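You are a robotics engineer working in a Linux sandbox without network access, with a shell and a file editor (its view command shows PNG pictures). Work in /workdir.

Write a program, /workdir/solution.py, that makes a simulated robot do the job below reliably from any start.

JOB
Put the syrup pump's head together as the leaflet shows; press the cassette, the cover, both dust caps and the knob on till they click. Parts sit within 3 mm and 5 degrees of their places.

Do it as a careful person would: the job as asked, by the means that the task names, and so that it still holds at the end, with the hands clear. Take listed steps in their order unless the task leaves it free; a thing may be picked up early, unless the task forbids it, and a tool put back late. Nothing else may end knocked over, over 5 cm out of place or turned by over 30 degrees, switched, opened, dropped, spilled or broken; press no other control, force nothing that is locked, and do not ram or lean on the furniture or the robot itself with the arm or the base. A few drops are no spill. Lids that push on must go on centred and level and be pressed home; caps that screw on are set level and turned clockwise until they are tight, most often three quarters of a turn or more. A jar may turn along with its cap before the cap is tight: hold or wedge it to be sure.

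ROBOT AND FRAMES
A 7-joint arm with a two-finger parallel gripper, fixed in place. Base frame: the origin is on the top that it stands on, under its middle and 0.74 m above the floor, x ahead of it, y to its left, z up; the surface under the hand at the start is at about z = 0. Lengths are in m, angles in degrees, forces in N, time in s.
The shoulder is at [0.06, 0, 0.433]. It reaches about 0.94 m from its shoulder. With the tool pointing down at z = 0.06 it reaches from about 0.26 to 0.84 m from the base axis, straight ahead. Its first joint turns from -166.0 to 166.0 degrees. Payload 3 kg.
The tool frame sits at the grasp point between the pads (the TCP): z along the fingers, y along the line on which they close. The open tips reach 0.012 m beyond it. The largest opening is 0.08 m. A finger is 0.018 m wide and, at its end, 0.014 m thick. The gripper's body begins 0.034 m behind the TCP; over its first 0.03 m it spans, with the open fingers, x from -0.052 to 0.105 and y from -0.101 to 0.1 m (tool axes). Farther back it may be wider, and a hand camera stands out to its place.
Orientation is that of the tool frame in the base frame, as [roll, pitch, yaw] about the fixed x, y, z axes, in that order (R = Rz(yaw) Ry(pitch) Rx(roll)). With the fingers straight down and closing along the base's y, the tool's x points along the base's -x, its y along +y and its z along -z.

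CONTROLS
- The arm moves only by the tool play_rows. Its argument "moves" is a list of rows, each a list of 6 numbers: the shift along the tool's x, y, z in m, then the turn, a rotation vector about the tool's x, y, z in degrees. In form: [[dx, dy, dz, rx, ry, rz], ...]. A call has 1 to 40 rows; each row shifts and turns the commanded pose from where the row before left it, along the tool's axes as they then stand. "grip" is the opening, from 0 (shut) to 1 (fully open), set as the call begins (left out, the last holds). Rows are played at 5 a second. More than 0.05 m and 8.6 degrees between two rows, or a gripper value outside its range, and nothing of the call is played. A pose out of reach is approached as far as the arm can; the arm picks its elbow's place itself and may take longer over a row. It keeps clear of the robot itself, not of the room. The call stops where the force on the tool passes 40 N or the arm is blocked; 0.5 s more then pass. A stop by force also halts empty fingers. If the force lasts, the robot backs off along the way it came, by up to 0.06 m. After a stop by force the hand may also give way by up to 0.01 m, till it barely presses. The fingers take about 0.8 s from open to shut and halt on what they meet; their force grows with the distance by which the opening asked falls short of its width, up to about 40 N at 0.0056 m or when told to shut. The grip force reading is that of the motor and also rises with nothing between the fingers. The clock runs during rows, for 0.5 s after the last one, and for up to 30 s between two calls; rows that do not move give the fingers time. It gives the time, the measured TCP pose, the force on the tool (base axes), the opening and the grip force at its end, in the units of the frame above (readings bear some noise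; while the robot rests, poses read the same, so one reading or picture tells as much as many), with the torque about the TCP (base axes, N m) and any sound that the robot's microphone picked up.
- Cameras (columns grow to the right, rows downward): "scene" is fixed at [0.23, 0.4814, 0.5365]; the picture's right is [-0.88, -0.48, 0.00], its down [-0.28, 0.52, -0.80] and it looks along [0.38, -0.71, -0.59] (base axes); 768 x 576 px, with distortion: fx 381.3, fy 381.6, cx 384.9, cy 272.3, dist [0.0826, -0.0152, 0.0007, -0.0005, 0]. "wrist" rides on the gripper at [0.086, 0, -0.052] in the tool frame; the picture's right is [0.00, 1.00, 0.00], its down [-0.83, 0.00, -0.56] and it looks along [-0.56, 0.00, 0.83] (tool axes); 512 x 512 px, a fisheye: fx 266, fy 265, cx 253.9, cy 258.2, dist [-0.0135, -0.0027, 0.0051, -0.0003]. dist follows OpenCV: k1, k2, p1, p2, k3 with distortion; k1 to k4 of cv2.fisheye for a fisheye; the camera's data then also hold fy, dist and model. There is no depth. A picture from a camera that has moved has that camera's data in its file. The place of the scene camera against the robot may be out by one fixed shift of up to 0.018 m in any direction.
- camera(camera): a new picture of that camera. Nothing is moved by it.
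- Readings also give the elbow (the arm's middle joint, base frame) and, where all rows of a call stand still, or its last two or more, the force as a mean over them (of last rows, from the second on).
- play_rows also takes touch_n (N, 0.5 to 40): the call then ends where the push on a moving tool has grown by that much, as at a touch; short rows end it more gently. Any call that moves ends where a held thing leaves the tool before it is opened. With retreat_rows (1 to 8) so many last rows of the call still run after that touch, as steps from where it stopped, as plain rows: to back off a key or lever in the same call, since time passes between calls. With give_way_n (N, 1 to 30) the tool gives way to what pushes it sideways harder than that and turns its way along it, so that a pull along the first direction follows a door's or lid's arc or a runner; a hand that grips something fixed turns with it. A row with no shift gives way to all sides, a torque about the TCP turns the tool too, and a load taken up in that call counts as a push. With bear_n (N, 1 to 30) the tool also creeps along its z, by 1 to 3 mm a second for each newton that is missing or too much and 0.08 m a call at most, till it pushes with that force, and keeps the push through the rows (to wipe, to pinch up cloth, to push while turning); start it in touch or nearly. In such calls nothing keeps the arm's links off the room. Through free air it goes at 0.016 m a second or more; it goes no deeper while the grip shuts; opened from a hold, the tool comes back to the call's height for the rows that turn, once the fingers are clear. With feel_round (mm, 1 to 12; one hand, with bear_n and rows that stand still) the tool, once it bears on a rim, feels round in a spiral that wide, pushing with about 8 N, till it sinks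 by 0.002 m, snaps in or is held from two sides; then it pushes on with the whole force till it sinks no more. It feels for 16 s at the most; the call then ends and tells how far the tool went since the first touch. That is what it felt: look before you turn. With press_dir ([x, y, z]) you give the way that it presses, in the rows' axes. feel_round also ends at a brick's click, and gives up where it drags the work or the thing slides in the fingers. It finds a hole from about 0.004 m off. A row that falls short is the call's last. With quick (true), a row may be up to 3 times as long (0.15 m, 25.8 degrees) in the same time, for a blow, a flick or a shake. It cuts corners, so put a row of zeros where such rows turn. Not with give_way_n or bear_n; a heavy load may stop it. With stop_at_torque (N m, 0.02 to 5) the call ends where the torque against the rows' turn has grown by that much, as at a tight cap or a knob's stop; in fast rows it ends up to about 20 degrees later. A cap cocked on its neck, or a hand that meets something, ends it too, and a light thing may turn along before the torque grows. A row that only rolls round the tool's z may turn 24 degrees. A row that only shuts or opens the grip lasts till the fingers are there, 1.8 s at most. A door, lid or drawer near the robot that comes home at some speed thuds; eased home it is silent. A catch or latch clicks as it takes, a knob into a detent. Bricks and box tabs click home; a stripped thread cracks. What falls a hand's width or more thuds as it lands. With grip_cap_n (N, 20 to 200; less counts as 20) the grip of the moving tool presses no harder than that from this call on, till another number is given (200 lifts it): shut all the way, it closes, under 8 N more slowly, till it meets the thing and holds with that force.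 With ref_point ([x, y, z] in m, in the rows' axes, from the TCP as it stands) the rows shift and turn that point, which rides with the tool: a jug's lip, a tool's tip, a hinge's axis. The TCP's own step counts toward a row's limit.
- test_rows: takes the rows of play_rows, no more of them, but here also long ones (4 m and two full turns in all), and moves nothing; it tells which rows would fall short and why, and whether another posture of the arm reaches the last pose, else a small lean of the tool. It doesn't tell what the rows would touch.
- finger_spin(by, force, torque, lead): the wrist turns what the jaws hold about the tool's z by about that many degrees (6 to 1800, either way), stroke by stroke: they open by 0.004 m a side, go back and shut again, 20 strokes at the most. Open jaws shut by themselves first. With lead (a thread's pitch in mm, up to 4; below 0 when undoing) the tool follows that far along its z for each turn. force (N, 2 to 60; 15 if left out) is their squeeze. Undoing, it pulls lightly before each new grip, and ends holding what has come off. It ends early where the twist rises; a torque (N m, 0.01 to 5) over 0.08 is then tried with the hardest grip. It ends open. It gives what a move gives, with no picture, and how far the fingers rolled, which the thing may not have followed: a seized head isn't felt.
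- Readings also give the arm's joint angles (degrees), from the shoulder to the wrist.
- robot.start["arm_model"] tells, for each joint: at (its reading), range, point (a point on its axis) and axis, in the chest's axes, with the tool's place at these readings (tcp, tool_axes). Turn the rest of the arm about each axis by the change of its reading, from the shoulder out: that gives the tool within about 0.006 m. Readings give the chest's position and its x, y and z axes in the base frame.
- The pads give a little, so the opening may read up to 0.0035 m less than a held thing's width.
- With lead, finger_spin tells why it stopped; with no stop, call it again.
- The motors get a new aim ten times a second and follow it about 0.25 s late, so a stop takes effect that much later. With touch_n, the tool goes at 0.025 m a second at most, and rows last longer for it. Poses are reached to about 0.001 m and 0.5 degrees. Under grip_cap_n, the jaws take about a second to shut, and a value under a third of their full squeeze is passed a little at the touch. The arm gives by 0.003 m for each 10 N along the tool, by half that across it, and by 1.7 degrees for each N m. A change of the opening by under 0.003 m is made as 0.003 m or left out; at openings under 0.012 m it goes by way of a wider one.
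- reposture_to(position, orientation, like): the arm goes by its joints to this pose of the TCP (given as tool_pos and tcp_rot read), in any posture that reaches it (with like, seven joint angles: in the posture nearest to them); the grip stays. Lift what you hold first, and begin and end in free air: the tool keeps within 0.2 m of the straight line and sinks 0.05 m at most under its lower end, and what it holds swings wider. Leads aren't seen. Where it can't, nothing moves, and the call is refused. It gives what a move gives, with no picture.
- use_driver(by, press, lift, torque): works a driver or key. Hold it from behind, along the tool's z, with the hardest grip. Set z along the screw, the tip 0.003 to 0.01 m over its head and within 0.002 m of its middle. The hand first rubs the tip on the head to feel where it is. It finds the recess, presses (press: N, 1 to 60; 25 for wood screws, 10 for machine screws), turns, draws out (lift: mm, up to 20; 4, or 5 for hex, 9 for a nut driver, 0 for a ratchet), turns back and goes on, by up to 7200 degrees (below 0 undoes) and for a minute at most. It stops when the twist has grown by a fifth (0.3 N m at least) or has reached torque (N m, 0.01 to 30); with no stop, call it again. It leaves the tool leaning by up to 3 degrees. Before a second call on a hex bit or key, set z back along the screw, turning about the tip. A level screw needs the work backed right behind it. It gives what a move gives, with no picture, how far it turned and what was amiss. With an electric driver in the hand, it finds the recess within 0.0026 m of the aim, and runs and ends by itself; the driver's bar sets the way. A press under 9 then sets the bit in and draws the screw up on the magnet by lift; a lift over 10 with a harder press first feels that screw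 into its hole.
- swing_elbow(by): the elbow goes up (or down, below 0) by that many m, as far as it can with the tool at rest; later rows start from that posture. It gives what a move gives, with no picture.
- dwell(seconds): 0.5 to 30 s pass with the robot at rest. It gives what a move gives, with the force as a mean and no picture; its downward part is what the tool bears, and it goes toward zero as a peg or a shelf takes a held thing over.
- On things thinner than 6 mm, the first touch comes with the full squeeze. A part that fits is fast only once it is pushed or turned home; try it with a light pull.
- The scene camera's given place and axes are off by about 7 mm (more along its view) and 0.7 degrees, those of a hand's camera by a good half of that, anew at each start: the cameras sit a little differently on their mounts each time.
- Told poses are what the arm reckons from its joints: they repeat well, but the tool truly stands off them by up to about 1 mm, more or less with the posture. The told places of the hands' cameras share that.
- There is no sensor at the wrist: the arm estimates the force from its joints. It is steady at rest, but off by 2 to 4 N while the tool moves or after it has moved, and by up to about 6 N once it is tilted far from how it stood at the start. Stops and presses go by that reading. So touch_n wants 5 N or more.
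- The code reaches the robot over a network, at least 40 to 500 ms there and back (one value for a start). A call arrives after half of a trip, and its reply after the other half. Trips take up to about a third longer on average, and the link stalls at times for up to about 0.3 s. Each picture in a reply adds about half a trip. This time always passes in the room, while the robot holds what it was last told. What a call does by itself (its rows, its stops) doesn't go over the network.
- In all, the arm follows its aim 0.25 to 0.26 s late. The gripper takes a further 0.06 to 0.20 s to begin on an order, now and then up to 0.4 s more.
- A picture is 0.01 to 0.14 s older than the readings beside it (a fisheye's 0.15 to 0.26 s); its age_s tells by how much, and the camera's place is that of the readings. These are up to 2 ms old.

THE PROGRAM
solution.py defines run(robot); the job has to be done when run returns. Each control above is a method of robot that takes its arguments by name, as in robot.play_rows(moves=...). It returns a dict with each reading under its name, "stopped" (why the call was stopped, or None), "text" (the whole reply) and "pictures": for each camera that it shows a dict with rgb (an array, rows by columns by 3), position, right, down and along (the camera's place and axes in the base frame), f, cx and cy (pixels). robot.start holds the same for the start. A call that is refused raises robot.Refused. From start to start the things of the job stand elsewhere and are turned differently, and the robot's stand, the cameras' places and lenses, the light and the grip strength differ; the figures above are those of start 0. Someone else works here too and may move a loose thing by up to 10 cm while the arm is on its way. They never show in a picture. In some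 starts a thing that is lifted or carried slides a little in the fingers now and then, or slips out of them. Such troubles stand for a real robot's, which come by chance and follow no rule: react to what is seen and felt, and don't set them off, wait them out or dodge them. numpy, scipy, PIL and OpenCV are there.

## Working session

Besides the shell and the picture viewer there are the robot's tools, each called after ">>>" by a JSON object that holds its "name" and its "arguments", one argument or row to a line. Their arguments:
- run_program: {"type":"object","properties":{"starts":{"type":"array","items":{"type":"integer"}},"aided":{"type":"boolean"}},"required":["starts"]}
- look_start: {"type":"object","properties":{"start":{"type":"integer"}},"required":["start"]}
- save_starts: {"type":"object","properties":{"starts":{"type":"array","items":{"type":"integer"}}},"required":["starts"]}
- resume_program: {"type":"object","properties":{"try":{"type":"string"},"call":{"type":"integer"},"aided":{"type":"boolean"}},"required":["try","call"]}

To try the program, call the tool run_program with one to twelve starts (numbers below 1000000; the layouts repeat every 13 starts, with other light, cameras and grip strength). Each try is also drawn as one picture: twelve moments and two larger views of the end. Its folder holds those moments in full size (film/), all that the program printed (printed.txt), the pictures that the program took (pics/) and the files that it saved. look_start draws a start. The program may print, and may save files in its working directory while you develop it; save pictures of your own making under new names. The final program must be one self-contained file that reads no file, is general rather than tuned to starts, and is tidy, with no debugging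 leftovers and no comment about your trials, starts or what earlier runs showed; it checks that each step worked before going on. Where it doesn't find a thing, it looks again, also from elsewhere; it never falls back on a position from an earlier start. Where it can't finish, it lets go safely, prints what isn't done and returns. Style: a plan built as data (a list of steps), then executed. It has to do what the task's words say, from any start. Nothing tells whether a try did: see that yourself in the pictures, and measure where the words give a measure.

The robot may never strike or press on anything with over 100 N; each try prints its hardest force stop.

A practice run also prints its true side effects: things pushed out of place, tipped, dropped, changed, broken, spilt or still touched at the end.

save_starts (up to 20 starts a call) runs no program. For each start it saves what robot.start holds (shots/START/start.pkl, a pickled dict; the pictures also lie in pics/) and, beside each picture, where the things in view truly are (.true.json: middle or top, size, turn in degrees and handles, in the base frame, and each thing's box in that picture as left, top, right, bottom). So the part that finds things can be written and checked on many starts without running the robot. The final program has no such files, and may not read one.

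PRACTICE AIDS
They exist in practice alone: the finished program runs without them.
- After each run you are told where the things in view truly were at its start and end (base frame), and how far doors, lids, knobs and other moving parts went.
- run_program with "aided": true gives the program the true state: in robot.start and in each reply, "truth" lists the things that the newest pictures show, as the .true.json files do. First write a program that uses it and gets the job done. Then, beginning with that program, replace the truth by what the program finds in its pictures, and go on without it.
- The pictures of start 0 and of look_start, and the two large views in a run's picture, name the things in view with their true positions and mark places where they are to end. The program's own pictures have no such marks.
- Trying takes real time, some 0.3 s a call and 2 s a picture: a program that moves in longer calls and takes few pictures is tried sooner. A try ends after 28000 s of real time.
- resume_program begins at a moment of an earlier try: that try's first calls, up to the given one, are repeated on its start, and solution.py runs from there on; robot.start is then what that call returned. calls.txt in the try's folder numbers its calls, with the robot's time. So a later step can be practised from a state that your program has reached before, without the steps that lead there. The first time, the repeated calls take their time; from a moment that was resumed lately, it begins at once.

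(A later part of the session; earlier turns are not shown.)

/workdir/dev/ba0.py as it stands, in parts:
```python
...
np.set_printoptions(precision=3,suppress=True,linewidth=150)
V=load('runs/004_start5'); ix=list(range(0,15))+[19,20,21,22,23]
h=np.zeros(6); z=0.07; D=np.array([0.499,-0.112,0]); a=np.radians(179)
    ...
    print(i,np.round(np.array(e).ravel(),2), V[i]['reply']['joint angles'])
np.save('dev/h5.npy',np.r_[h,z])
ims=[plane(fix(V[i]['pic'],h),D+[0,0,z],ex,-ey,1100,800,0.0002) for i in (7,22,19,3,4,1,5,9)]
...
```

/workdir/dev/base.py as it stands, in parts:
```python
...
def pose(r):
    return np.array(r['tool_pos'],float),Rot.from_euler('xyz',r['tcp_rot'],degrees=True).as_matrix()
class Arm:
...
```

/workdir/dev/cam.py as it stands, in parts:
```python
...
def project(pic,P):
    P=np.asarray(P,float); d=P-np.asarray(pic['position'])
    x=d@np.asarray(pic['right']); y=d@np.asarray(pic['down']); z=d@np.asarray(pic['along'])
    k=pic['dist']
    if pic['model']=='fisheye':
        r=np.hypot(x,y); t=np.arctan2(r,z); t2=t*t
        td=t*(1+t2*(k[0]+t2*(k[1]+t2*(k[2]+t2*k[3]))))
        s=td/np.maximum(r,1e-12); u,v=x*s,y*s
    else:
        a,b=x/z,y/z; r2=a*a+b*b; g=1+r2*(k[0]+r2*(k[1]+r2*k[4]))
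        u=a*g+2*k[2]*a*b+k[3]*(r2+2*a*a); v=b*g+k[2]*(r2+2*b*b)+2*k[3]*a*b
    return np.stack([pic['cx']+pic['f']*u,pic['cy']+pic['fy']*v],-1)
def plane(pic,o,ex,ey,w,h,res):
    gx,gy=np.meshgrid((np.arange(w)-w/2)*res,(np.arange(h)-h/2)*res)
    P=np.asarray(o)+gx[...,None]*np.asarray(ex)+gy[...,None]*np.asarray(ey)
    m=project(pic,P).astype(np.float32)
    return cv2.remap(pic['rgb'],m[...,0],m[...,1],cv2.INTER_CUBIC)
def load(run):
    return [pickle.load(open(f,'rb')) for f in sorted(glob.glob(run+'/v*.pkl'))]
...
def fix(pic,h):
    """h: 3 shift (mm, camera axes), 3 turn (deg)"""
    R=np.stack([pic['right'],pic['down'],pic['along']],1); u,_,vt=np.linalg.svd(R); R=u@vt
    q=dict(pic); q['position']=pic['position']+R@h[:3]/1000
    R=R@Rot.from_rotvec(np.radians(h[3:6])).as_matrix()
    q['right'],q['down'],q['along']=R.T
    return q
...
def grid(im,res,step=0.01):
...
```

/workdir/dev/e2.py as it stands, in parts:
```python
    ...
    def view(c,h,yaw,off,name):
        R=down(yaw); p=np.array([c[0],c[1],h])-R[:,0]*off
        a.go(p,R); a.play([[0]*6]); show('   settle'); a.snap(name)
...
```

View /workdir/m1.png

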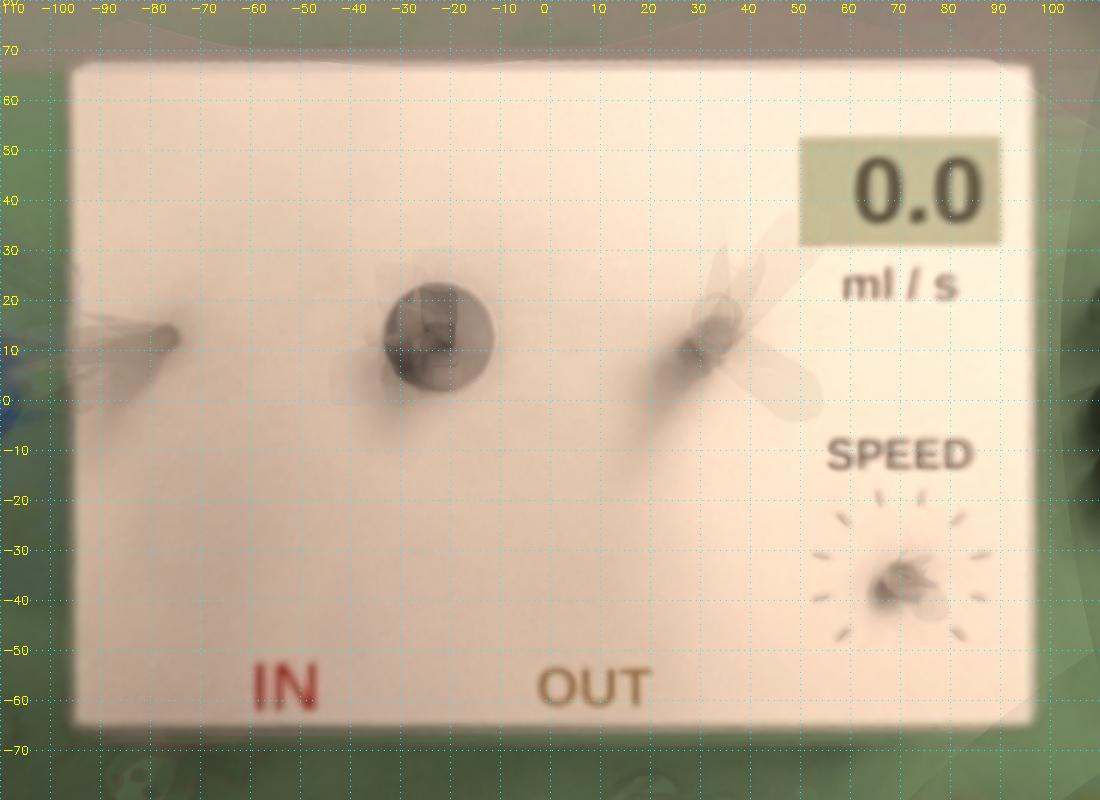

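```bash
cd /workdir; cat > dev/m1.py <<'E'
import sys; sys.path.insert(0,'dev')
from cam import *
V=load('runs/004_start5'); h=np.load('dev/h5.npy')[:6]
a=np.radians(179); ex=np.array([np.cos(a),np.sin(a),0]); ey=np.array([-np.sin(a),np.cos(a),0])
def rect(i,c,z,res,w): 
    im=plane(fix(V[i]['pic'],h),[c[0],c[1],z],ex,-ey,w,w,res)
    im=(255*(im/255.)**0.7).astype(np.uint8)
    im=grid(im,res,0.01); cv2.putText(im,f'{i} z={z}',(30,w-10),0,0.6,(255,255,255),2); return im
ro=(0.674,-0.115); st=(0.769,-0.117); ca=(0.294,-0.111)
ims=[rect(26,ro,0.014,0.00013,520),rect(26,ro,0.044,0.00013,520),rect(25,ro,0.044,0.00013,520),rect(31,st,0.023,0.0001,520),rect(33,st,0.023,0.0001,520),rect(47,(0.236,0.027),0.016,0.0002,520),
rect(39,ca,0.046,0.00027,520),rect(44,ca,0.046,0.00027,520),rect(45,ca,0.046,0.00027,520)]
cv2.imwrite('m1.png',np.vstack([np.hstack(ims[k:k+3]) for k in (0,3,6)])[...,::-1])
E
python3 dev/m1.py
```

```text
(no output)
```

View /workdir/m1.png

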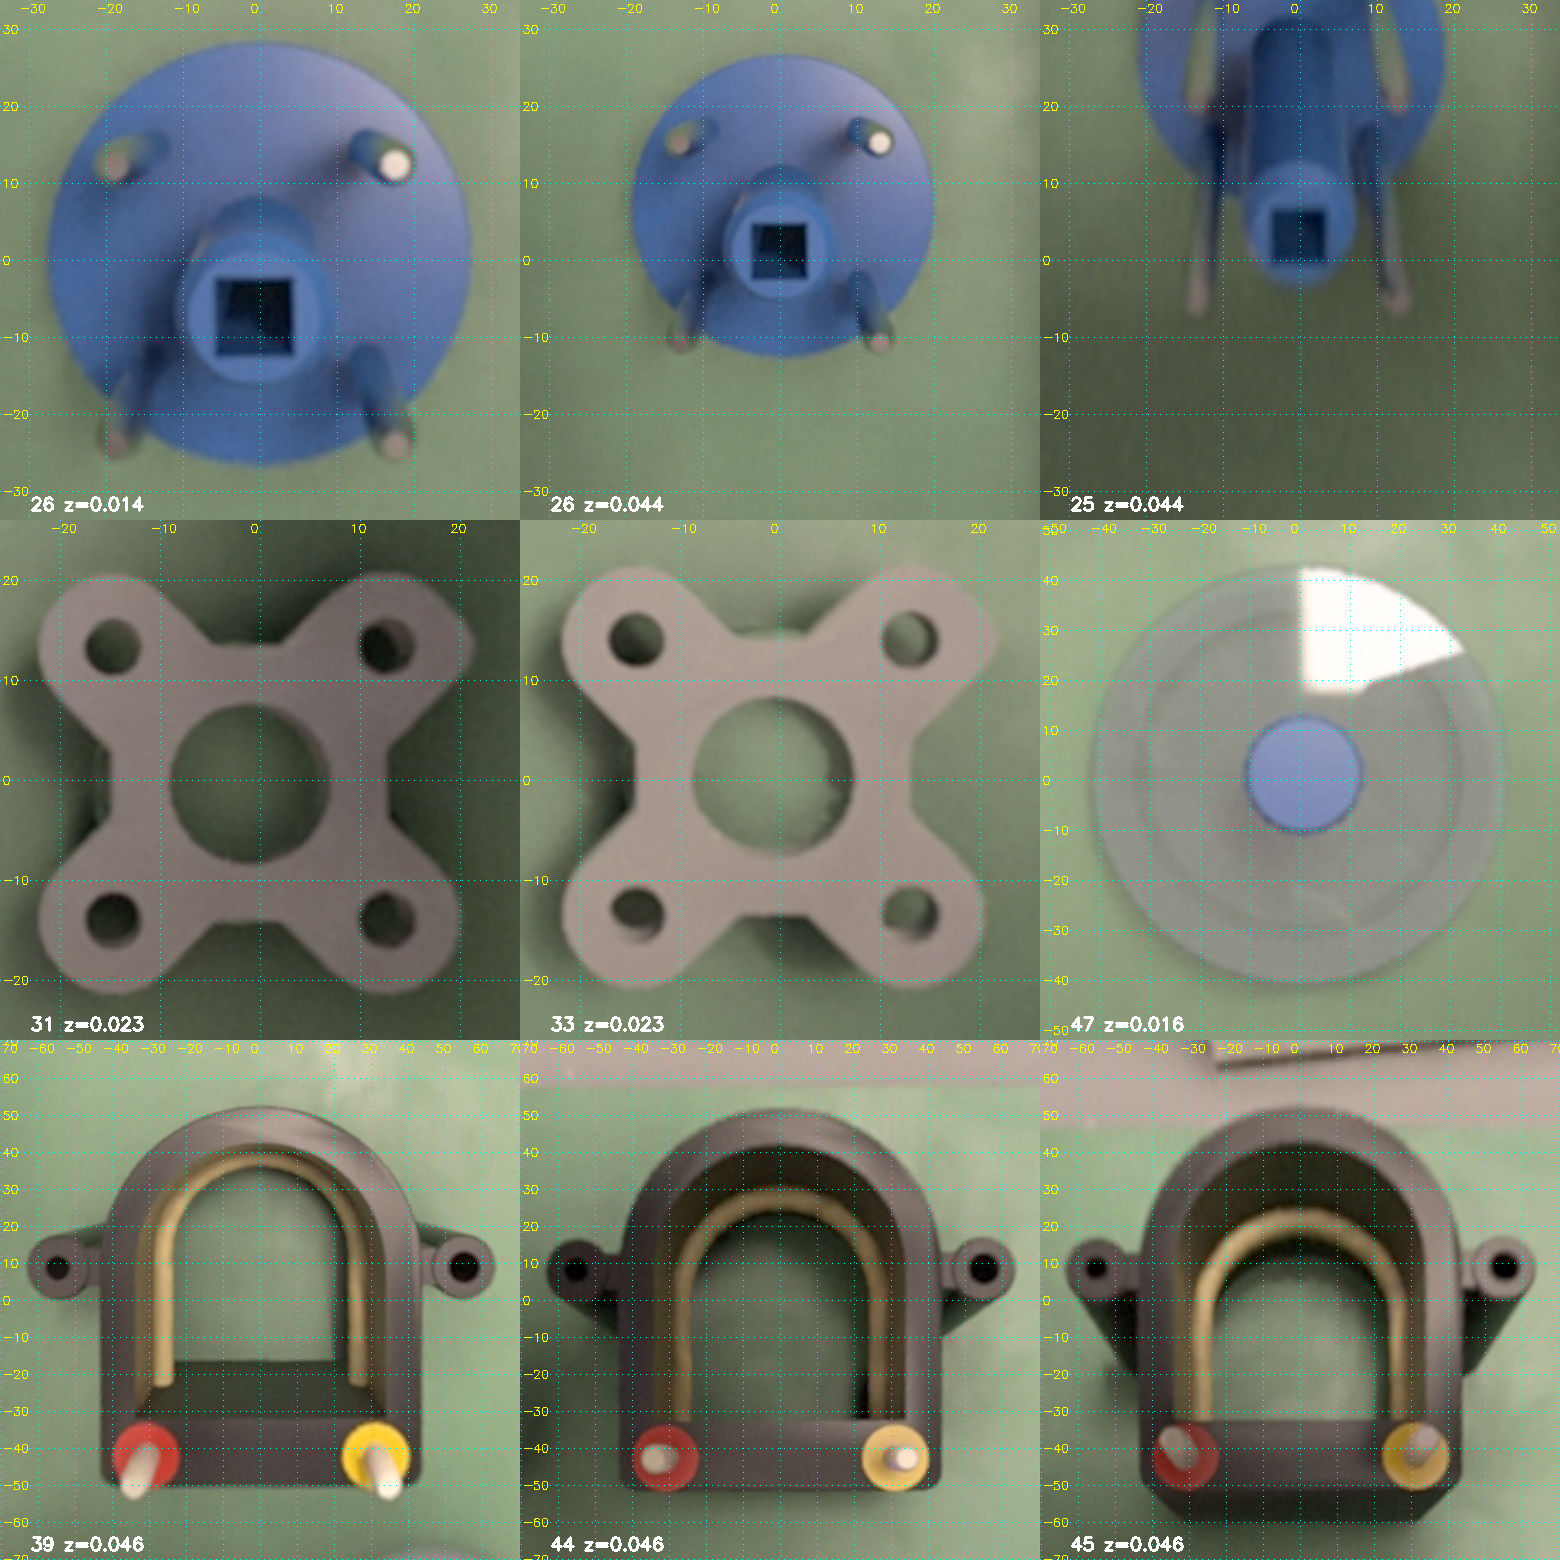

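```bash
cd /workdir; cat > dev/v_core.py <<'E'
import cv2
import numpy as np
from scipy.optimize import least_squares
from scipy.spatial.transform import Rotation

# Lengths are in mm and angles in degrees throughout; only the robot's own calls use metres.

# ---------------------------------------------------------------- frames

UP = np.array([0.0, 0.0, 1.0])


def frame(pos=(0, 0, 0), turn=(0, 0, 0)):
    """A 4 x 4 pose from a place and a rotation vector."""
    pose = np.eye(4)
    pose[:3, :3] = cv2.Rodrigues(np.radians(np.array(turn, float)))[0]
    pose[:3, 3] = pos
    return pose


def flat(x=0.0, y=0.0, z=0.0, yaw=0.0):
    return frame((x, y, z), (0, 0, yaw))


def inv(pose):
    return np.linalg.inv(pose)


def apply(pose, points):
    return np.asarray(points, float) @ pose[:3, :3].T + pose[:3, 3]


def turn_of(pose):
    return Rotation.from_matrix(pose[:3, :3]).as_rotvec(degrees=True)


def yaw_of(pose):
    return np.degrees(np.arctan2(pose[1, 0] - pose[0, 1], pose[0, 0] + pose[1, 1]))


def tilt_of(pose):
    return np.degrees(np.arccos(np.clip(pose[2, 2], -1, 1)))


def wrap(angle, period=360.0):
    return (angle + period / 2) % period - period / 2


def norm(vector):
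    return float(np.linalg.norm(vector))


# ---------------------------------------------------------------- pictures

class View:
    """One picture with its lens; `told` is the camera's pose as the robot gives it."""

    def __init__(self, picture, correction=None):
        self.rgb = np.asarray(picture["rgb"])
        self.image = cv2.GaussianBlur(self.rgb.astype(np.float32), (0, 0), 0.6)
        self.focal = np.array([picture["f"], picture.get("fy", picture["f"])])
        self.centre = np.array([picture["cx"], picture["cy"]])
        self.dist = np.array(picture.get("dist", np.zeros(5)), float)
        self.fisheye = picture.get("model") == "fisheye"
        u, _, vt = np.linalg.svd(np.column_stack([picture[k] for k in ("right", "down", "along")]))
        self.told = frame(1000 * np.array(picture["position"]))
        self.told[:3, :3] = u @ vt
        self.pose = self.told if correction is None else self.told @ correction
        self.tool = None
        self.opening = 80.0

    def lens(self, points):
        """Pixels of points that are given in the camera's own axes."""
        xy, z, k = points[..., :2], points[..., 2:], self.dist
        r = np.maximum(np.linalg.norm(xy, axis=-1, keepdims=True), 1e-9)
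        if self.fisheye:
            t = np.arctan2(r, z)
            s = t * t
            bent = t * (1 + s * (k[0] + s * (k[1] + s * (k[2] + s * k[3]))))
        else:
            t = np.minimum(r / np.maximum(z, 1e-6), 2.0)
            s = t * t
            bent = t * (1 + s * (k[0] + s * (k[1] + s * k[4])))
        return self.centre + self.focal * xy * bent / r

    def project(self, points):
        return self.lens(apply(inv(self.pose), points))

    def inside(self, pixels):
        height, width = self.rgb.shape[:2]
        u, v = pixels[..., 0], pixels[..., 1]
        ok = (u > 4) & (u < width - 5) & (v > 4) & (v < height - 5)
        if self.fisheye:
            ok &= np.linalg.norm((pixels - self.centre) / self.focal, axis=-1) < 1.03
        return ok

    def sample(self, pixels, image=None):
        pixels = pixels.astype(np.float32)
        return cv2.remap(self.image if image is None else image, pixels[..., 0], pixels[..., 1],
                         cv2.INTER_LINEAR, borderMode=cv2.BORDER_REPLICATE)


# ---------------------------------------------------------------- outline models

class Shape:
    """The edges that a thing shows in a picture, and the solids that may hide them."""

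    def __init__(self, spacing=1.0):
        self.spacing = spacing
        self.points, self.tangents, self.inked = np.zeros((0, 3)), np.zeros((0, 3)), np.zeros(0, bool)
        self.flanks, self.cylinders, self.boxes = [], [], []

    def _add(self, points, tangents, inked=False):
        self.points = np.vstack([self.points, points])
        self.tangents = np.vstack([self.tangents, np.broadcast_to(tangents, points.shape)])
        self.inked = np.r_[self.inked, np.full(len(points), inked)]
        return self

    def ring(self, x, y, z, radius, start=0, end=360, count=None):
        count = count or max(8, int(np.radians(end - start) * radius / self.spacing))
        a = np.radians(start + (end - start) * (np.arange(count) + 0.5) / count)
        c, s = np.cos(a), np.sin(a)
        return self._add(np.c_[x + radius * c, y + radius * s, np.full(count, z)], np.c_[-s, c, 0 * c])

    def line(self, a, b, inked=False, count=None):
        """A step in colour, or with `inked` the middle of a thin dark stroke."""
        a, b = np.array(a, float), np.array(b, float)
        count = count or max(3, int(norm(b - a) / self.spacing))
        along = 0.08 + 0.84 * (np.arange(count)[:, None] + 0.5) / count
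        return self._add(a + along * (b - a), (b - a) / norm(b - a), inked)

    def rectangle(self, x0, x1, y0, y1, z):
        corners = [(x0, y0, z), (x1, y0, z), (x1, y1, z), (x0, y1, z)]
        for i in range(4):
            self.line(corners[i - 1], corners[i])
        return self

    def flank(self, x, y, radius, z0, z1):
        """The two side outlines of an upright cylinder."""
        self.flanks.append((x, y, radius, z0, z1))
        return self

    def cylinder(self, x, y, radius, z0, z1):
        self.cylinders.append((x, y, radius, z0, z1))
        return self

    def box(self, x0, x1, y0, y1, z0, z1):
        self.boxes.append((np.array([x0, y0, z0], float), np.array([x1, y1, z1], float)))
        return self

    def hides(self, points, eye, margin=0.0):
        """Which of the points lie behind a solid, seen from the eye (all in the shape's frame)."""
        ray = eye - points
        ray = np.where(np.abs(ray) < 1e-9, 1e-9, ray)
        hidden = np.zeros(len(points), bool)
        for x, y, radius, z0, z1 in self.cylinders:
            t0, t1 = (z0 - margin - points[:, 2]) / ray[:, 2], (z1 + margin - points[:, 2]) / ray[:, 2]
            low, high = np.maximum(np.minimum(t0, t1), 0), np.minimum(np.maximum(t0, t1), 1)
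            off = points[:, :2] - (x, y)
            t = np.clip(-(off * ray[:, :2]).sum(1) / (ray[:, :2] ** 2).sum(1), low, high)
            hidden |= (low < high) & (np.linalg.norm(off + t[:, None] * ray[:, :2], axis=1) < radius + margin)
        for near, far in self.boxes:
            t0, t1 = (near - margin - points) / ray, (far + margin - points) / ray
            hidden |= np.maximum(np.minimum(t0, t1).max(1), 0) < np.minimum(np.maximum(t0, t1).min(1), 1)
        return hidden

    def outline(self, eye):
        """Points, tangents and kinds of all edges for that eye, and which of them it can see."""
        points, tangents, inked = [self.points], [self.tangents], [self.inked]
        for x, y, radius, z0, z1 in self.flanks:
            heights = np.linspace(z0, z1, max(3, int(round((z1 - z0) / self.spacing))))
            away = eye[:2] - (x, y)
            spread = np.arccos(min(1.0, radius / max(norm(away), 1e-6)))
            for a in np.arctan2(away[1], away[0]) + np.array([-spread, spread]):
                points.append(np.c_[np.full((len(heights), 2), (x + radius * np.cos(a), y + radius * np.sin(a))), heights])
                tangents.append(np.tile(UP, (len(heights), 1)))
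                inked.append(np.zeros(len(heights), bool))
        points = np.vstack(points)
        return points, np.vstack(tangents), np.concatenate(inked), ~self.hides(points, eye, -0.25)


def visible_edges(view, shape, pose, others=()):
    """The shape's edges in this view: points in its own frame, pixels, pixel normals, kinds, numbers."""
    eye = view.pose[:3, 3]
    points, tangents, inked, seen = shape.outline(apply(inv(pose), eye))
    world = apply(pose, points)
    for solid, place in others:
        seen &= ~solid.hides(apply(inv(place), world), apply(inv(place), eye), 0.8)
    pixels = view.project(world)
    along = view.project(apply(pose, points + 0.2 * tangents)) - pixels
    length = np.linalg.norm(along, axis=1)
    seen &= view.inside(pixels) & (length > 0.01 * view.focal[0] / np.linalg.norm(world - eye, axis=1))
    normals = along[:, ::-1] * (1, -1) / np.maximum(length, 1e-9)[:, None]
    return points[seen], pixels[seen], normals[seen], inked[seen], np.flatnonzero(seen)


def edge_offsets(view, pixels, normals, inked, reach):
    """How far along each normal the picture's nearest clear edge lies (pixels), and how clear it is (0 to 1)."""
    steps = np.arange(-reach - 2, reach + 2.01, 0.5)
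    across = pixels[:, None] + steps[None, :, None] * normals[:, None]
    side = (normals[:, ::-1] * (1, -1))[:, None]
    profile = sum(view.sample(across + k * side) for k in (-1, 0, 1)) / 3
    level = profile.mean((1, 2))[:, None] + 40
    slope = np.linalg.norm(profile[:, 4:-2] - profile[:, 2:-4], axis=2) / level
    dip = (profile[:, 6:] + profile[:, :-6] - 2 * profile[:, 3:-3]).mean(2) / level
    strength, steps = np.where(inked[:, None], dip, slope), steps[3:-3]
    before, peak, after = strength[:, :-2], strength[:, 1:-1], strength[:, 2:]
    merit = np.where((peak >= before) & (peak > after), peak, 0) * np.exp(-(steps[1:-1] / reach) ** 2)
    best, rows = merit.argmax(1), np.arange(len(pixels))
    before, peak, after = before[rows, best], peak[rows, best], after[rows, best]
    offsets = steps[1:-1][best] + 0.25 * (before - after) / np.minimum(before - 2 * peak + after, -1e-9)
    clear = np.clip((peak - 0.015) / 0.06, 0, 1) * (merit[rows, best] > 0)
    return np.where(clear > 0, offsets, 0), clear
E
cat > dev/mfit.py <<'E'
import sys,pickle,glob; sys.path.insert(0,'dev')
from v_core import *
np.set_printoptions(precision=2,suppress=True,linewidth=170)
def loadv(run,h=None):
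    out=[]
    for f in sorted(glob.glob(run+'/v*.pkl')):
        d=pickle.load(open(f,'rb')); v=View(d['pic'],None if h is None else frame(h[:3],h[3:6])); v.name=f.split('/')[-1]
        r=d['reply']; v.tool=frame(np.array(r['tool_pos'])*1000); v.tool[:3,:3]=Rotation.from_euler('xyz',r['tcp_rot'],degrees=True).as_matrix()
        v.opening=r['opening']*1000; v.truth=d['truth']; v.reply=r; out.append(v)
    return out
def hand(op):
    s=Shape()
    for sg in (-1,1):
        a,b=sorted([sg*op/2,sg*(op/2+15)]); s.box(-9.5,9.5,a,b,-10,12.5)
        a,b=sorted([sg*op/2,sg*(op/2+28)]); s.box(-11,11,a,b,-40,-10)
    return s.box(-32,32,-102,102,-100,-34)
def overlay(v,items,scale=5,size=None,name=''):
    allp=[]
    for shape,pose in items:
        pts,px,n,ink,_=visible_edges(v,shape,pose,[(hand(v.opening),v.tool)]); allp.append(px)
    px=np.vstack(allp); 
    if len(px)==0: return np.zeros((size or 400,size or 400,3),np.uint8)
    c=(px.min(0)+px.max(0))/2; w=(px.max(0)-px.min(0)).max()*1.15+8
    size=size or 400; s=size/w
    M=np.array([[s,0,size/2-s*c[0]],[0,s,size/2-s*c[1]]])
    im=cv2.warpAffine(v.rgb,M,(size,size),flags=cv2.INTER_CUBIC); im=(255*(im/255.)**0.7).astype(np.uint8)
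    for p in px@M[:,:2].T+M[:,2]: cv2.circle(im,(int(round(p[0]*8)),int(round(p[1]*8))),8,(255,0,255),-1,cv2.LINE_AA,3)
    cv2.putText(im,name or v.name[:4],(3,14),0,0.5,(255,255,0),1)
    return im
def mont(ims,fn='m1.png',c=4):
    ims=list(ims)
    while len(ims)%c: ims.append(ims[0]*0)
    cv2.imwrite(fn,np.vstack([np.hstack(ims[k:k+c]) for k in range(0,len(ims),c)])[...,::-1])
def dimfit(views,build,p0,posef,free=None,perview=0.25,reaches=(4,3,2,2,2),fixed=()):
    """fit dims p (dict) ; posef(p)->pose. each view gets a small free shift"""
    keys=[k for k in p0 if k not in fixed]; x=np.r_[[p0[k] for k in keys],np.zeros(3*len(views))]; nk=len(keys)
    def P(x): return {**p0,**dict(zip(keys,x[:nk]))}
    ref=build(p0); 
    for reach in reaches:
        p=P(x); sh=build(p); obs=[]
        for i,v in enumerate(views):
            pose=frame(x[nk+3*i:nk+3*i+3])@posef(p)
            pts,px,n,ink,idx=visible_edges(v,sh,pose,[(hand(v.opening),v.tool)])
            if len(px)==0: obs.append(None); continue
            o,c=edge_offsets(v,px,n,ink,reach); obs.append((idx,px+o[:,None]*n,n,c))
        def res(x):
            p=P(x); sh=build(p); out=[]
            for i,v in enumerate(views):
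                if obs[i] is None: continue
                idx,t,n,c=obs[i]; pose=frame(x[nk+3*i:nk+3*i+3])@posef(p)
                pts=sh.outline(apply(inv(pose),v.pose[:3,3]))[0][idx]
                out.append(((v.project(apply(pose,pts))-t)*n).sum(1)*c)
            return np.concatenate(out)
        def full(x):
            r=res(x); s=0.15*reach
            return np.r_[np.sign(r)*np.sqrt(np.log1p((r/s)**2))*s, x[nk:]/perview*0.8, (x[:nk]-[p0[k] for k in keys])*0.05]
        x=least_squares(full,x,method='lm',x_scale=1.0,diff_step=None,max_nfev=len(x)*8).x
    r=res(x); p=P(x)
    print({k:round(float(v),2) for k,v in p.items()},'rms',np.sqrt(np.mean(np.minimum(r*r,1))).round(2)); print('  shifts',np.abs(x[nk:].reshape(-1,3)).mean(0))
    return p,[frame(x[nk+3*i:nk+3*i+3])@posef(p) for i in range(len(views))]
E
cat > dev/d1.py <<'E'
from mfit import *
h=np.load('dev/h5.npy'); V=loadv('runs/004_start5',h)
def L(s,a,b,n,ink=False): s.line(a,b,ink,n)
def star(p):
    s=Shape(); z=p['z']; s.ring(0,0,z,p['R'],count=40)
    for k,(sx,sy) in enumerate([(1,1),(-1,1),(-1,-1),(1,-1)]):
        s.ring(sx*p['a'],sy*p['a'],z,p['r'],count=16)
        if k: s.ring(sx*p['a'],sy*p['a'],z,p['lobe'],90*k-45,90*k+135,count=16)
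    return s
p,ps=dimfit([V[i] for i in (28,29,31,33,35,27,32,34)],star,dict(x=769,y=-117,yaw=179,z=23,R=8,a=13.8,r=2.7,lobe=7.3),lambda p:flat(p['x'],p['y'],0,p['yaw']))
ims=[overlay(V[i],[(star(p),q)]) for i,q in list(zip((28,29,31,33,35,27,32,34),ps))[2:6]]
def rotor(p):
    s=Shape(); s.ring(0,0,p['zd'],p['R'],count=100).ring(0,0,p['zh'],p['rh'],count=30).flank(0,0,p['rh'],18,36)
    q=p['sq']; c=[(-q,-q,p['zh']),(q,-q,p['zh']),(q,q,p['zh']),(-q,q,p['zh'])]
    for i in range(4): s.line(c[i-1],c[i],False,8)
    s.cylinder(0,0,p['rh'],14,p['zh'])
    for sx,sy in [(1,1),(-1,1),(-1,-1),(1,-1)]:
        s.ring(sx*p['a'],sy*p['a'],p['zp'],p['rt'],count=10).flank(sx*p['a'],sy*p['a'],p['rp'],20,38).cylinder(sx*p['a'],sy*p['a'],p['rp'],14,p['zp']-1.5)
    return s
ix=(26,25,28,27,24,31,19)
p,ps=dimfit([V[i] for i in ix],rotor,dict(x=674,y=-115,yaw=179,zd=14,R=28,zh=40,rh=7.5,sq=3.8,a=13.8,zp=42,rt=1.5,rp=2.4),lambda p:flat(p['x'],p['y'],0,p['yaw']))
ims+=[overlay(V[i],[(rotor(p),q)]) for i,q in list(zip(ix,ps))[:4]]
def cass(p):
    s=Shape(); z=p['z']
    s.ring(0,0,z,p['R'],0,180,count=60).ring(0,0,z,p['Ri'],0,180,count=60)
    for sg in (-1,1):
        s.line((sg*p['R'],-10,z),(sg*p['R'],-55,z),False,20).line((sg*p['Ri'],0,z),(sg*p['Ri'],-40,z),False,20)
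        s.ring(sg*p['e'],0,p['ze'],p['re'],-100 if sg>0 else 80,100 if sg>0 else 280,count=20).ring(sg*p['e'],0,p['ze'],p['hr'] if sg>0 else p['hl'],count=16)
        s.ring(sg*p['nx'],p['ny'],p['zn'],p['rn'],count=40).cylinder(sg*p['nx'],p['ny'],4,46,60).ring(sg*p['nx'],p['ny'],p['zt'],p['rt'],count=10).flank(sg*p['nx'],p['ny'],p['rr'],49,56)
    s.line((-22,p['yf'],z),(22,p['yf'],z),False,20).line((-30,p['yi'],z),(30,p['yi'],z),False,20)
    return s
ix=(39,44,45,40,38,42,43)
p,ps=dimfit([V[i] for i in ix],cass,dict(x=294,y=-120,yaw=179,z=46,R=43.5,Ri=34,e=55,ze=46,re=8.5,hr=4.2,hl=3.2,nx=31,ny=-51,zn=46.5,rn=9,yf=-60,yi=-41,zt=60,rt=2.3,rr=3.2),lambda p:flat(p['x'],p['y'],0,p['yaw']))
ims+=[overlay(V[i],[(cass(p),q)]) for i,q in list(zip(ix,ps))[:4]]
mont(ims)
E
time python3 dev/d1.py
```

```text
{'x': 769.17, 'y': -116.74, 'yaw': 179.09, 'z': 20.31, 'R': 8.32, 'a': 14.16, 'r': 2.86, 'lobe': 7.54} rms 0.3
  shifts [0.08 0.07 0.05]
{'x': 674.01, 'y': -115.36, 'yaw': 179.05, 'zd': 12.02, 'R': 27.96, 'zh': 41.4, 'rh': 7.34, 'sq': 3.68, 'a': 14.18, 'zp': 39.75, 'rt': 1.67, 'rp': 2.36} rms 0.51
  shifts [0.08 0.15 0.07]
{'x': 293.84, 'y': -119.77, 'yaw': 179.1, 'z': 45.31, 'R': 43.81, 'Ri': 33.96, 'e': 55.15, 'ze': 45.3, 're': 8.69, 'hr': 4.06, 'hl': 3.05, 'nx': 31.06, 'ny': -51.08, 'zn': 45.76, 'rn': 8.93, 'yf': -59.91, 'yi': -41.04, 'zt': 57.59, 'rt': 2.48, 'rr': 3.2} rms 0.36
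  shifts [0.05 0.13 0.17]
real	0m19.849s
user	0m19.774s
sys	0m0.196s
```

View /workdir/m1.png

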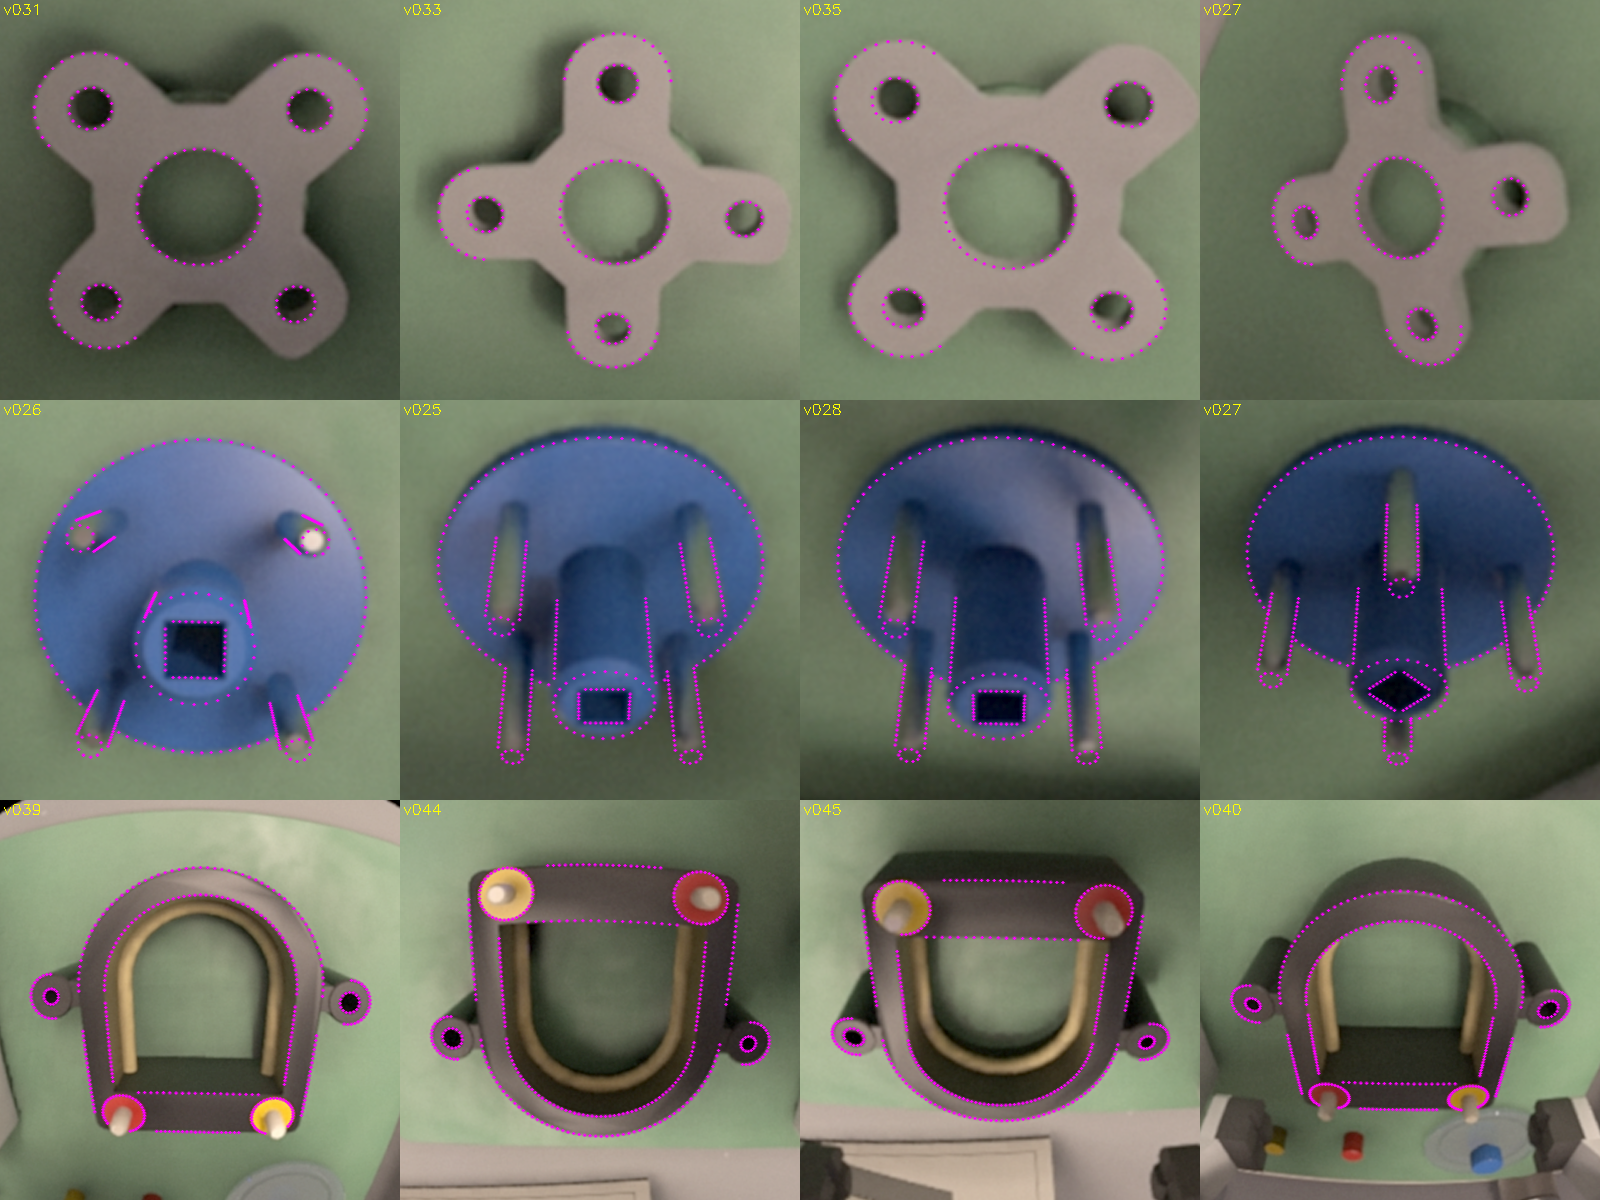

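```bash
cd /workdir; cat > dev/d2.py <<'E'
from mfit import *
h=np.load('dev/h5.npy')[:6]+[0,1.35,-1.98,0,0,0]; np.save('dev/h5b.npy',h); V=loadv('runs/004_start5',h)
def solids(s):
    return s.cylinder(-55,0,3,0,44).cylinder(55,0,4,0,44).box(-3.5,3.5,-3.5,3.5,0,30).cylinder(93,-48,3,0,13)
def drive(p):
    s=Shape(); c=[(p['x0'],p['y0'],0),(p['x1'],p['y0'],0),(p['x1'],p['y1'],0),(p['x0'],p['y1'],0)]
    for i in range(4): s.line(c[i-1],c[i],False,20)
    s.ring(0,0,p['zc'],p['rc'],count=50)
    for a in np.radians(np.arange(-45,226,30)):
        d=np.array([np.cos(a),np.sin(a),0]); o=np.array([p['kx'],p['ky'],0]); s.line(o+15.7*d,o+18.3*d,True,3)
    for k in ('i','n1','n2','t'): s.line((p[k],-73.5,0),(p[k],-68,0),True,6)
    s.line((37,p['tb'],0),(42,p['tb'],0),True,4)
    return solids(s)
ix=[1,2,3,4,5,6,7,8,9,10,11,12,13,19,21,22,23]
p,ps=dimfit([V[i] for i in ix],drive,dict(x=521.2,y=-124.9,yaw=179.1,z=72.2,x0=72.5,x1=112.6,y0=18.5,y1=40.2,zc=0.5,rc=11,kx=92.7,ky=-47.9,i=-35.6,n1=-31.9,n2=-25.1,t=39.4,tb=-66.6),lambda p:flat(p['x'],p['y'],p['z'],p['yaw']),fixed=('yaw',))
ims=[overlay(V[i],[(drive(p),q)],size=500) for i,q in list(zip(ix,ps))[3:15:4]]
def posts(p):
    s=Shape()
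    s.flank(p['lx'],p['ly'],p['lr'],8,38).flank(p['rx'],p['ry'],p['rr'],8,38).flank(p['kx'],p['ky'],p['kr'],3,10)
    s.ring(p['lx'],p['ly'],p['zp'],p['lt'],count=12).ring(p['rx'],p['ry'],p['zp'],p['rt'],count=12).ring(p['kx'],p['ky'],p['kz'],p['kt'],count=12)
    q=p['q']; c=[(p['sx']-q,p['sy']-q,p['zs']),(p['sx']+q,p['sy']-q,p['zs']),(p['sx']+q,p['sy']+q,p['zs']),(p['sx']-q,p['sy']+q,p['zs'])]
    for i in range(4): s.line(c[i-1],c[i],False,6)
    return s
D=flat(p['x'],p['y'],p['z'],p['yaw'])
W=[]
for i,q in zip(ix,ps):
    v=V[i]; v.pose=D@inv(q)@v.pose; v.tool=D@inv(q)@v.tool; W.append(v)
p2,ps=dimfit(W,posts,dict(lx=-55,ly=0,lr=3,rx=55,ry=0,rr=4,kx=92.7,ky=-48,kr=3,zp=44,lt=2,rt=3,kz=12,kt=2.3,q=3.2,sx=0,sy=0,zs=28),lambda p:D,perview=0.05,reaches=(6,4,3,2,2))
for k in (3,9,16):
  for sub in (0,1,2):
    s=Shape(); 
    if sub==0: s.rectangle(p2['sx']-p2['q'],p2['sx']+p2['q'],p2['sy']-p2['q'],p2['sy']+p2['q'],p2['zs']).ring(0,0,0,11)
    if sub==1: s.flank(p2['rx'],p2['ry'],p2['rr'],0,40).ring(p2['rx'],p2['ry'],p2['zp'],p2['rt'])
    if sub==2: s.flank(p2['kx'],p2['ky'],p2['kr'],0,10).ring(p2['kx'],p2['ky'],p2['kz'],p2['kt'])
    ims.append(overlay(W[k],[(s,D)],size=250))
cv2.imwrite('m1.png',np.vstack([np.hstack(ims[:3]),np.hstack(ims[3:9]),np.hstack(ims[9:12]+[ims[3]*0]*3)])[...,::-1])
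# fingers
V=loadv('runs/004_start5',h); out=[]
for i in (14,15,16,17,7,21):
    v=V[i]; Y,Z=np.meshgrid(np.arange(-60,60,0.15),np.arange(25,-35,-0.15))
    P=apply(v.tool,np.stack([np.full_like(Y,9),Y,Z],-1)); im=v.sample(v.project(P),v.rgb); im=(255*(im/255.)**0.6).astype(np.uint8)
    for y in range(-60,61,10): im[::5,min(799,int((y+60)/0.15))]=(0,255,255)
    for z in range(-30,21,10): im[int((25-z)/0.15),::5]=(0,255,255)
    out.append(im)
mont(out,'m2.png',2)
E
time python3 dev/d2.py
```

```text
{'x': 520.95, 'y': -124.91, 'yaw': 179.1, 'z': 72.31, 'x0': 72.07, 'x1': 112.22, 'y0': 18.17, 'y1': 40.07, 'zc': 0.28, 'rc': 11.12, 'kx': 92.05, 'ky': -47.96, 'i': -36.16, 'n1': -32.23, 'n2': -25.79, 't': 39.08, 'tb': -66.88} rms 0.26
  shifts [0.09 0.07 0.14]
{'lx': -55.15, 'ly': -0.04, 'lr': 2.96, 'rx': 55.0, 'ry': 0.04, 'rr': 3.88, 'kx': 92.04, 'ky': -48.02, 'kr': 2.97, 'zp': 43.44, 'lt': 1.09, 'rt': 2.16, 'kz': 11.31, 'kt': 1.97, 'q': 3.28, 'sx': -0.06, 'sy': 0.06, 'zs': 29.16} rms 0.41
  shifts [0.01 0.01 0.  ]
real	0m35.792s
user	0m35.678s
sys	0m0.256s
```

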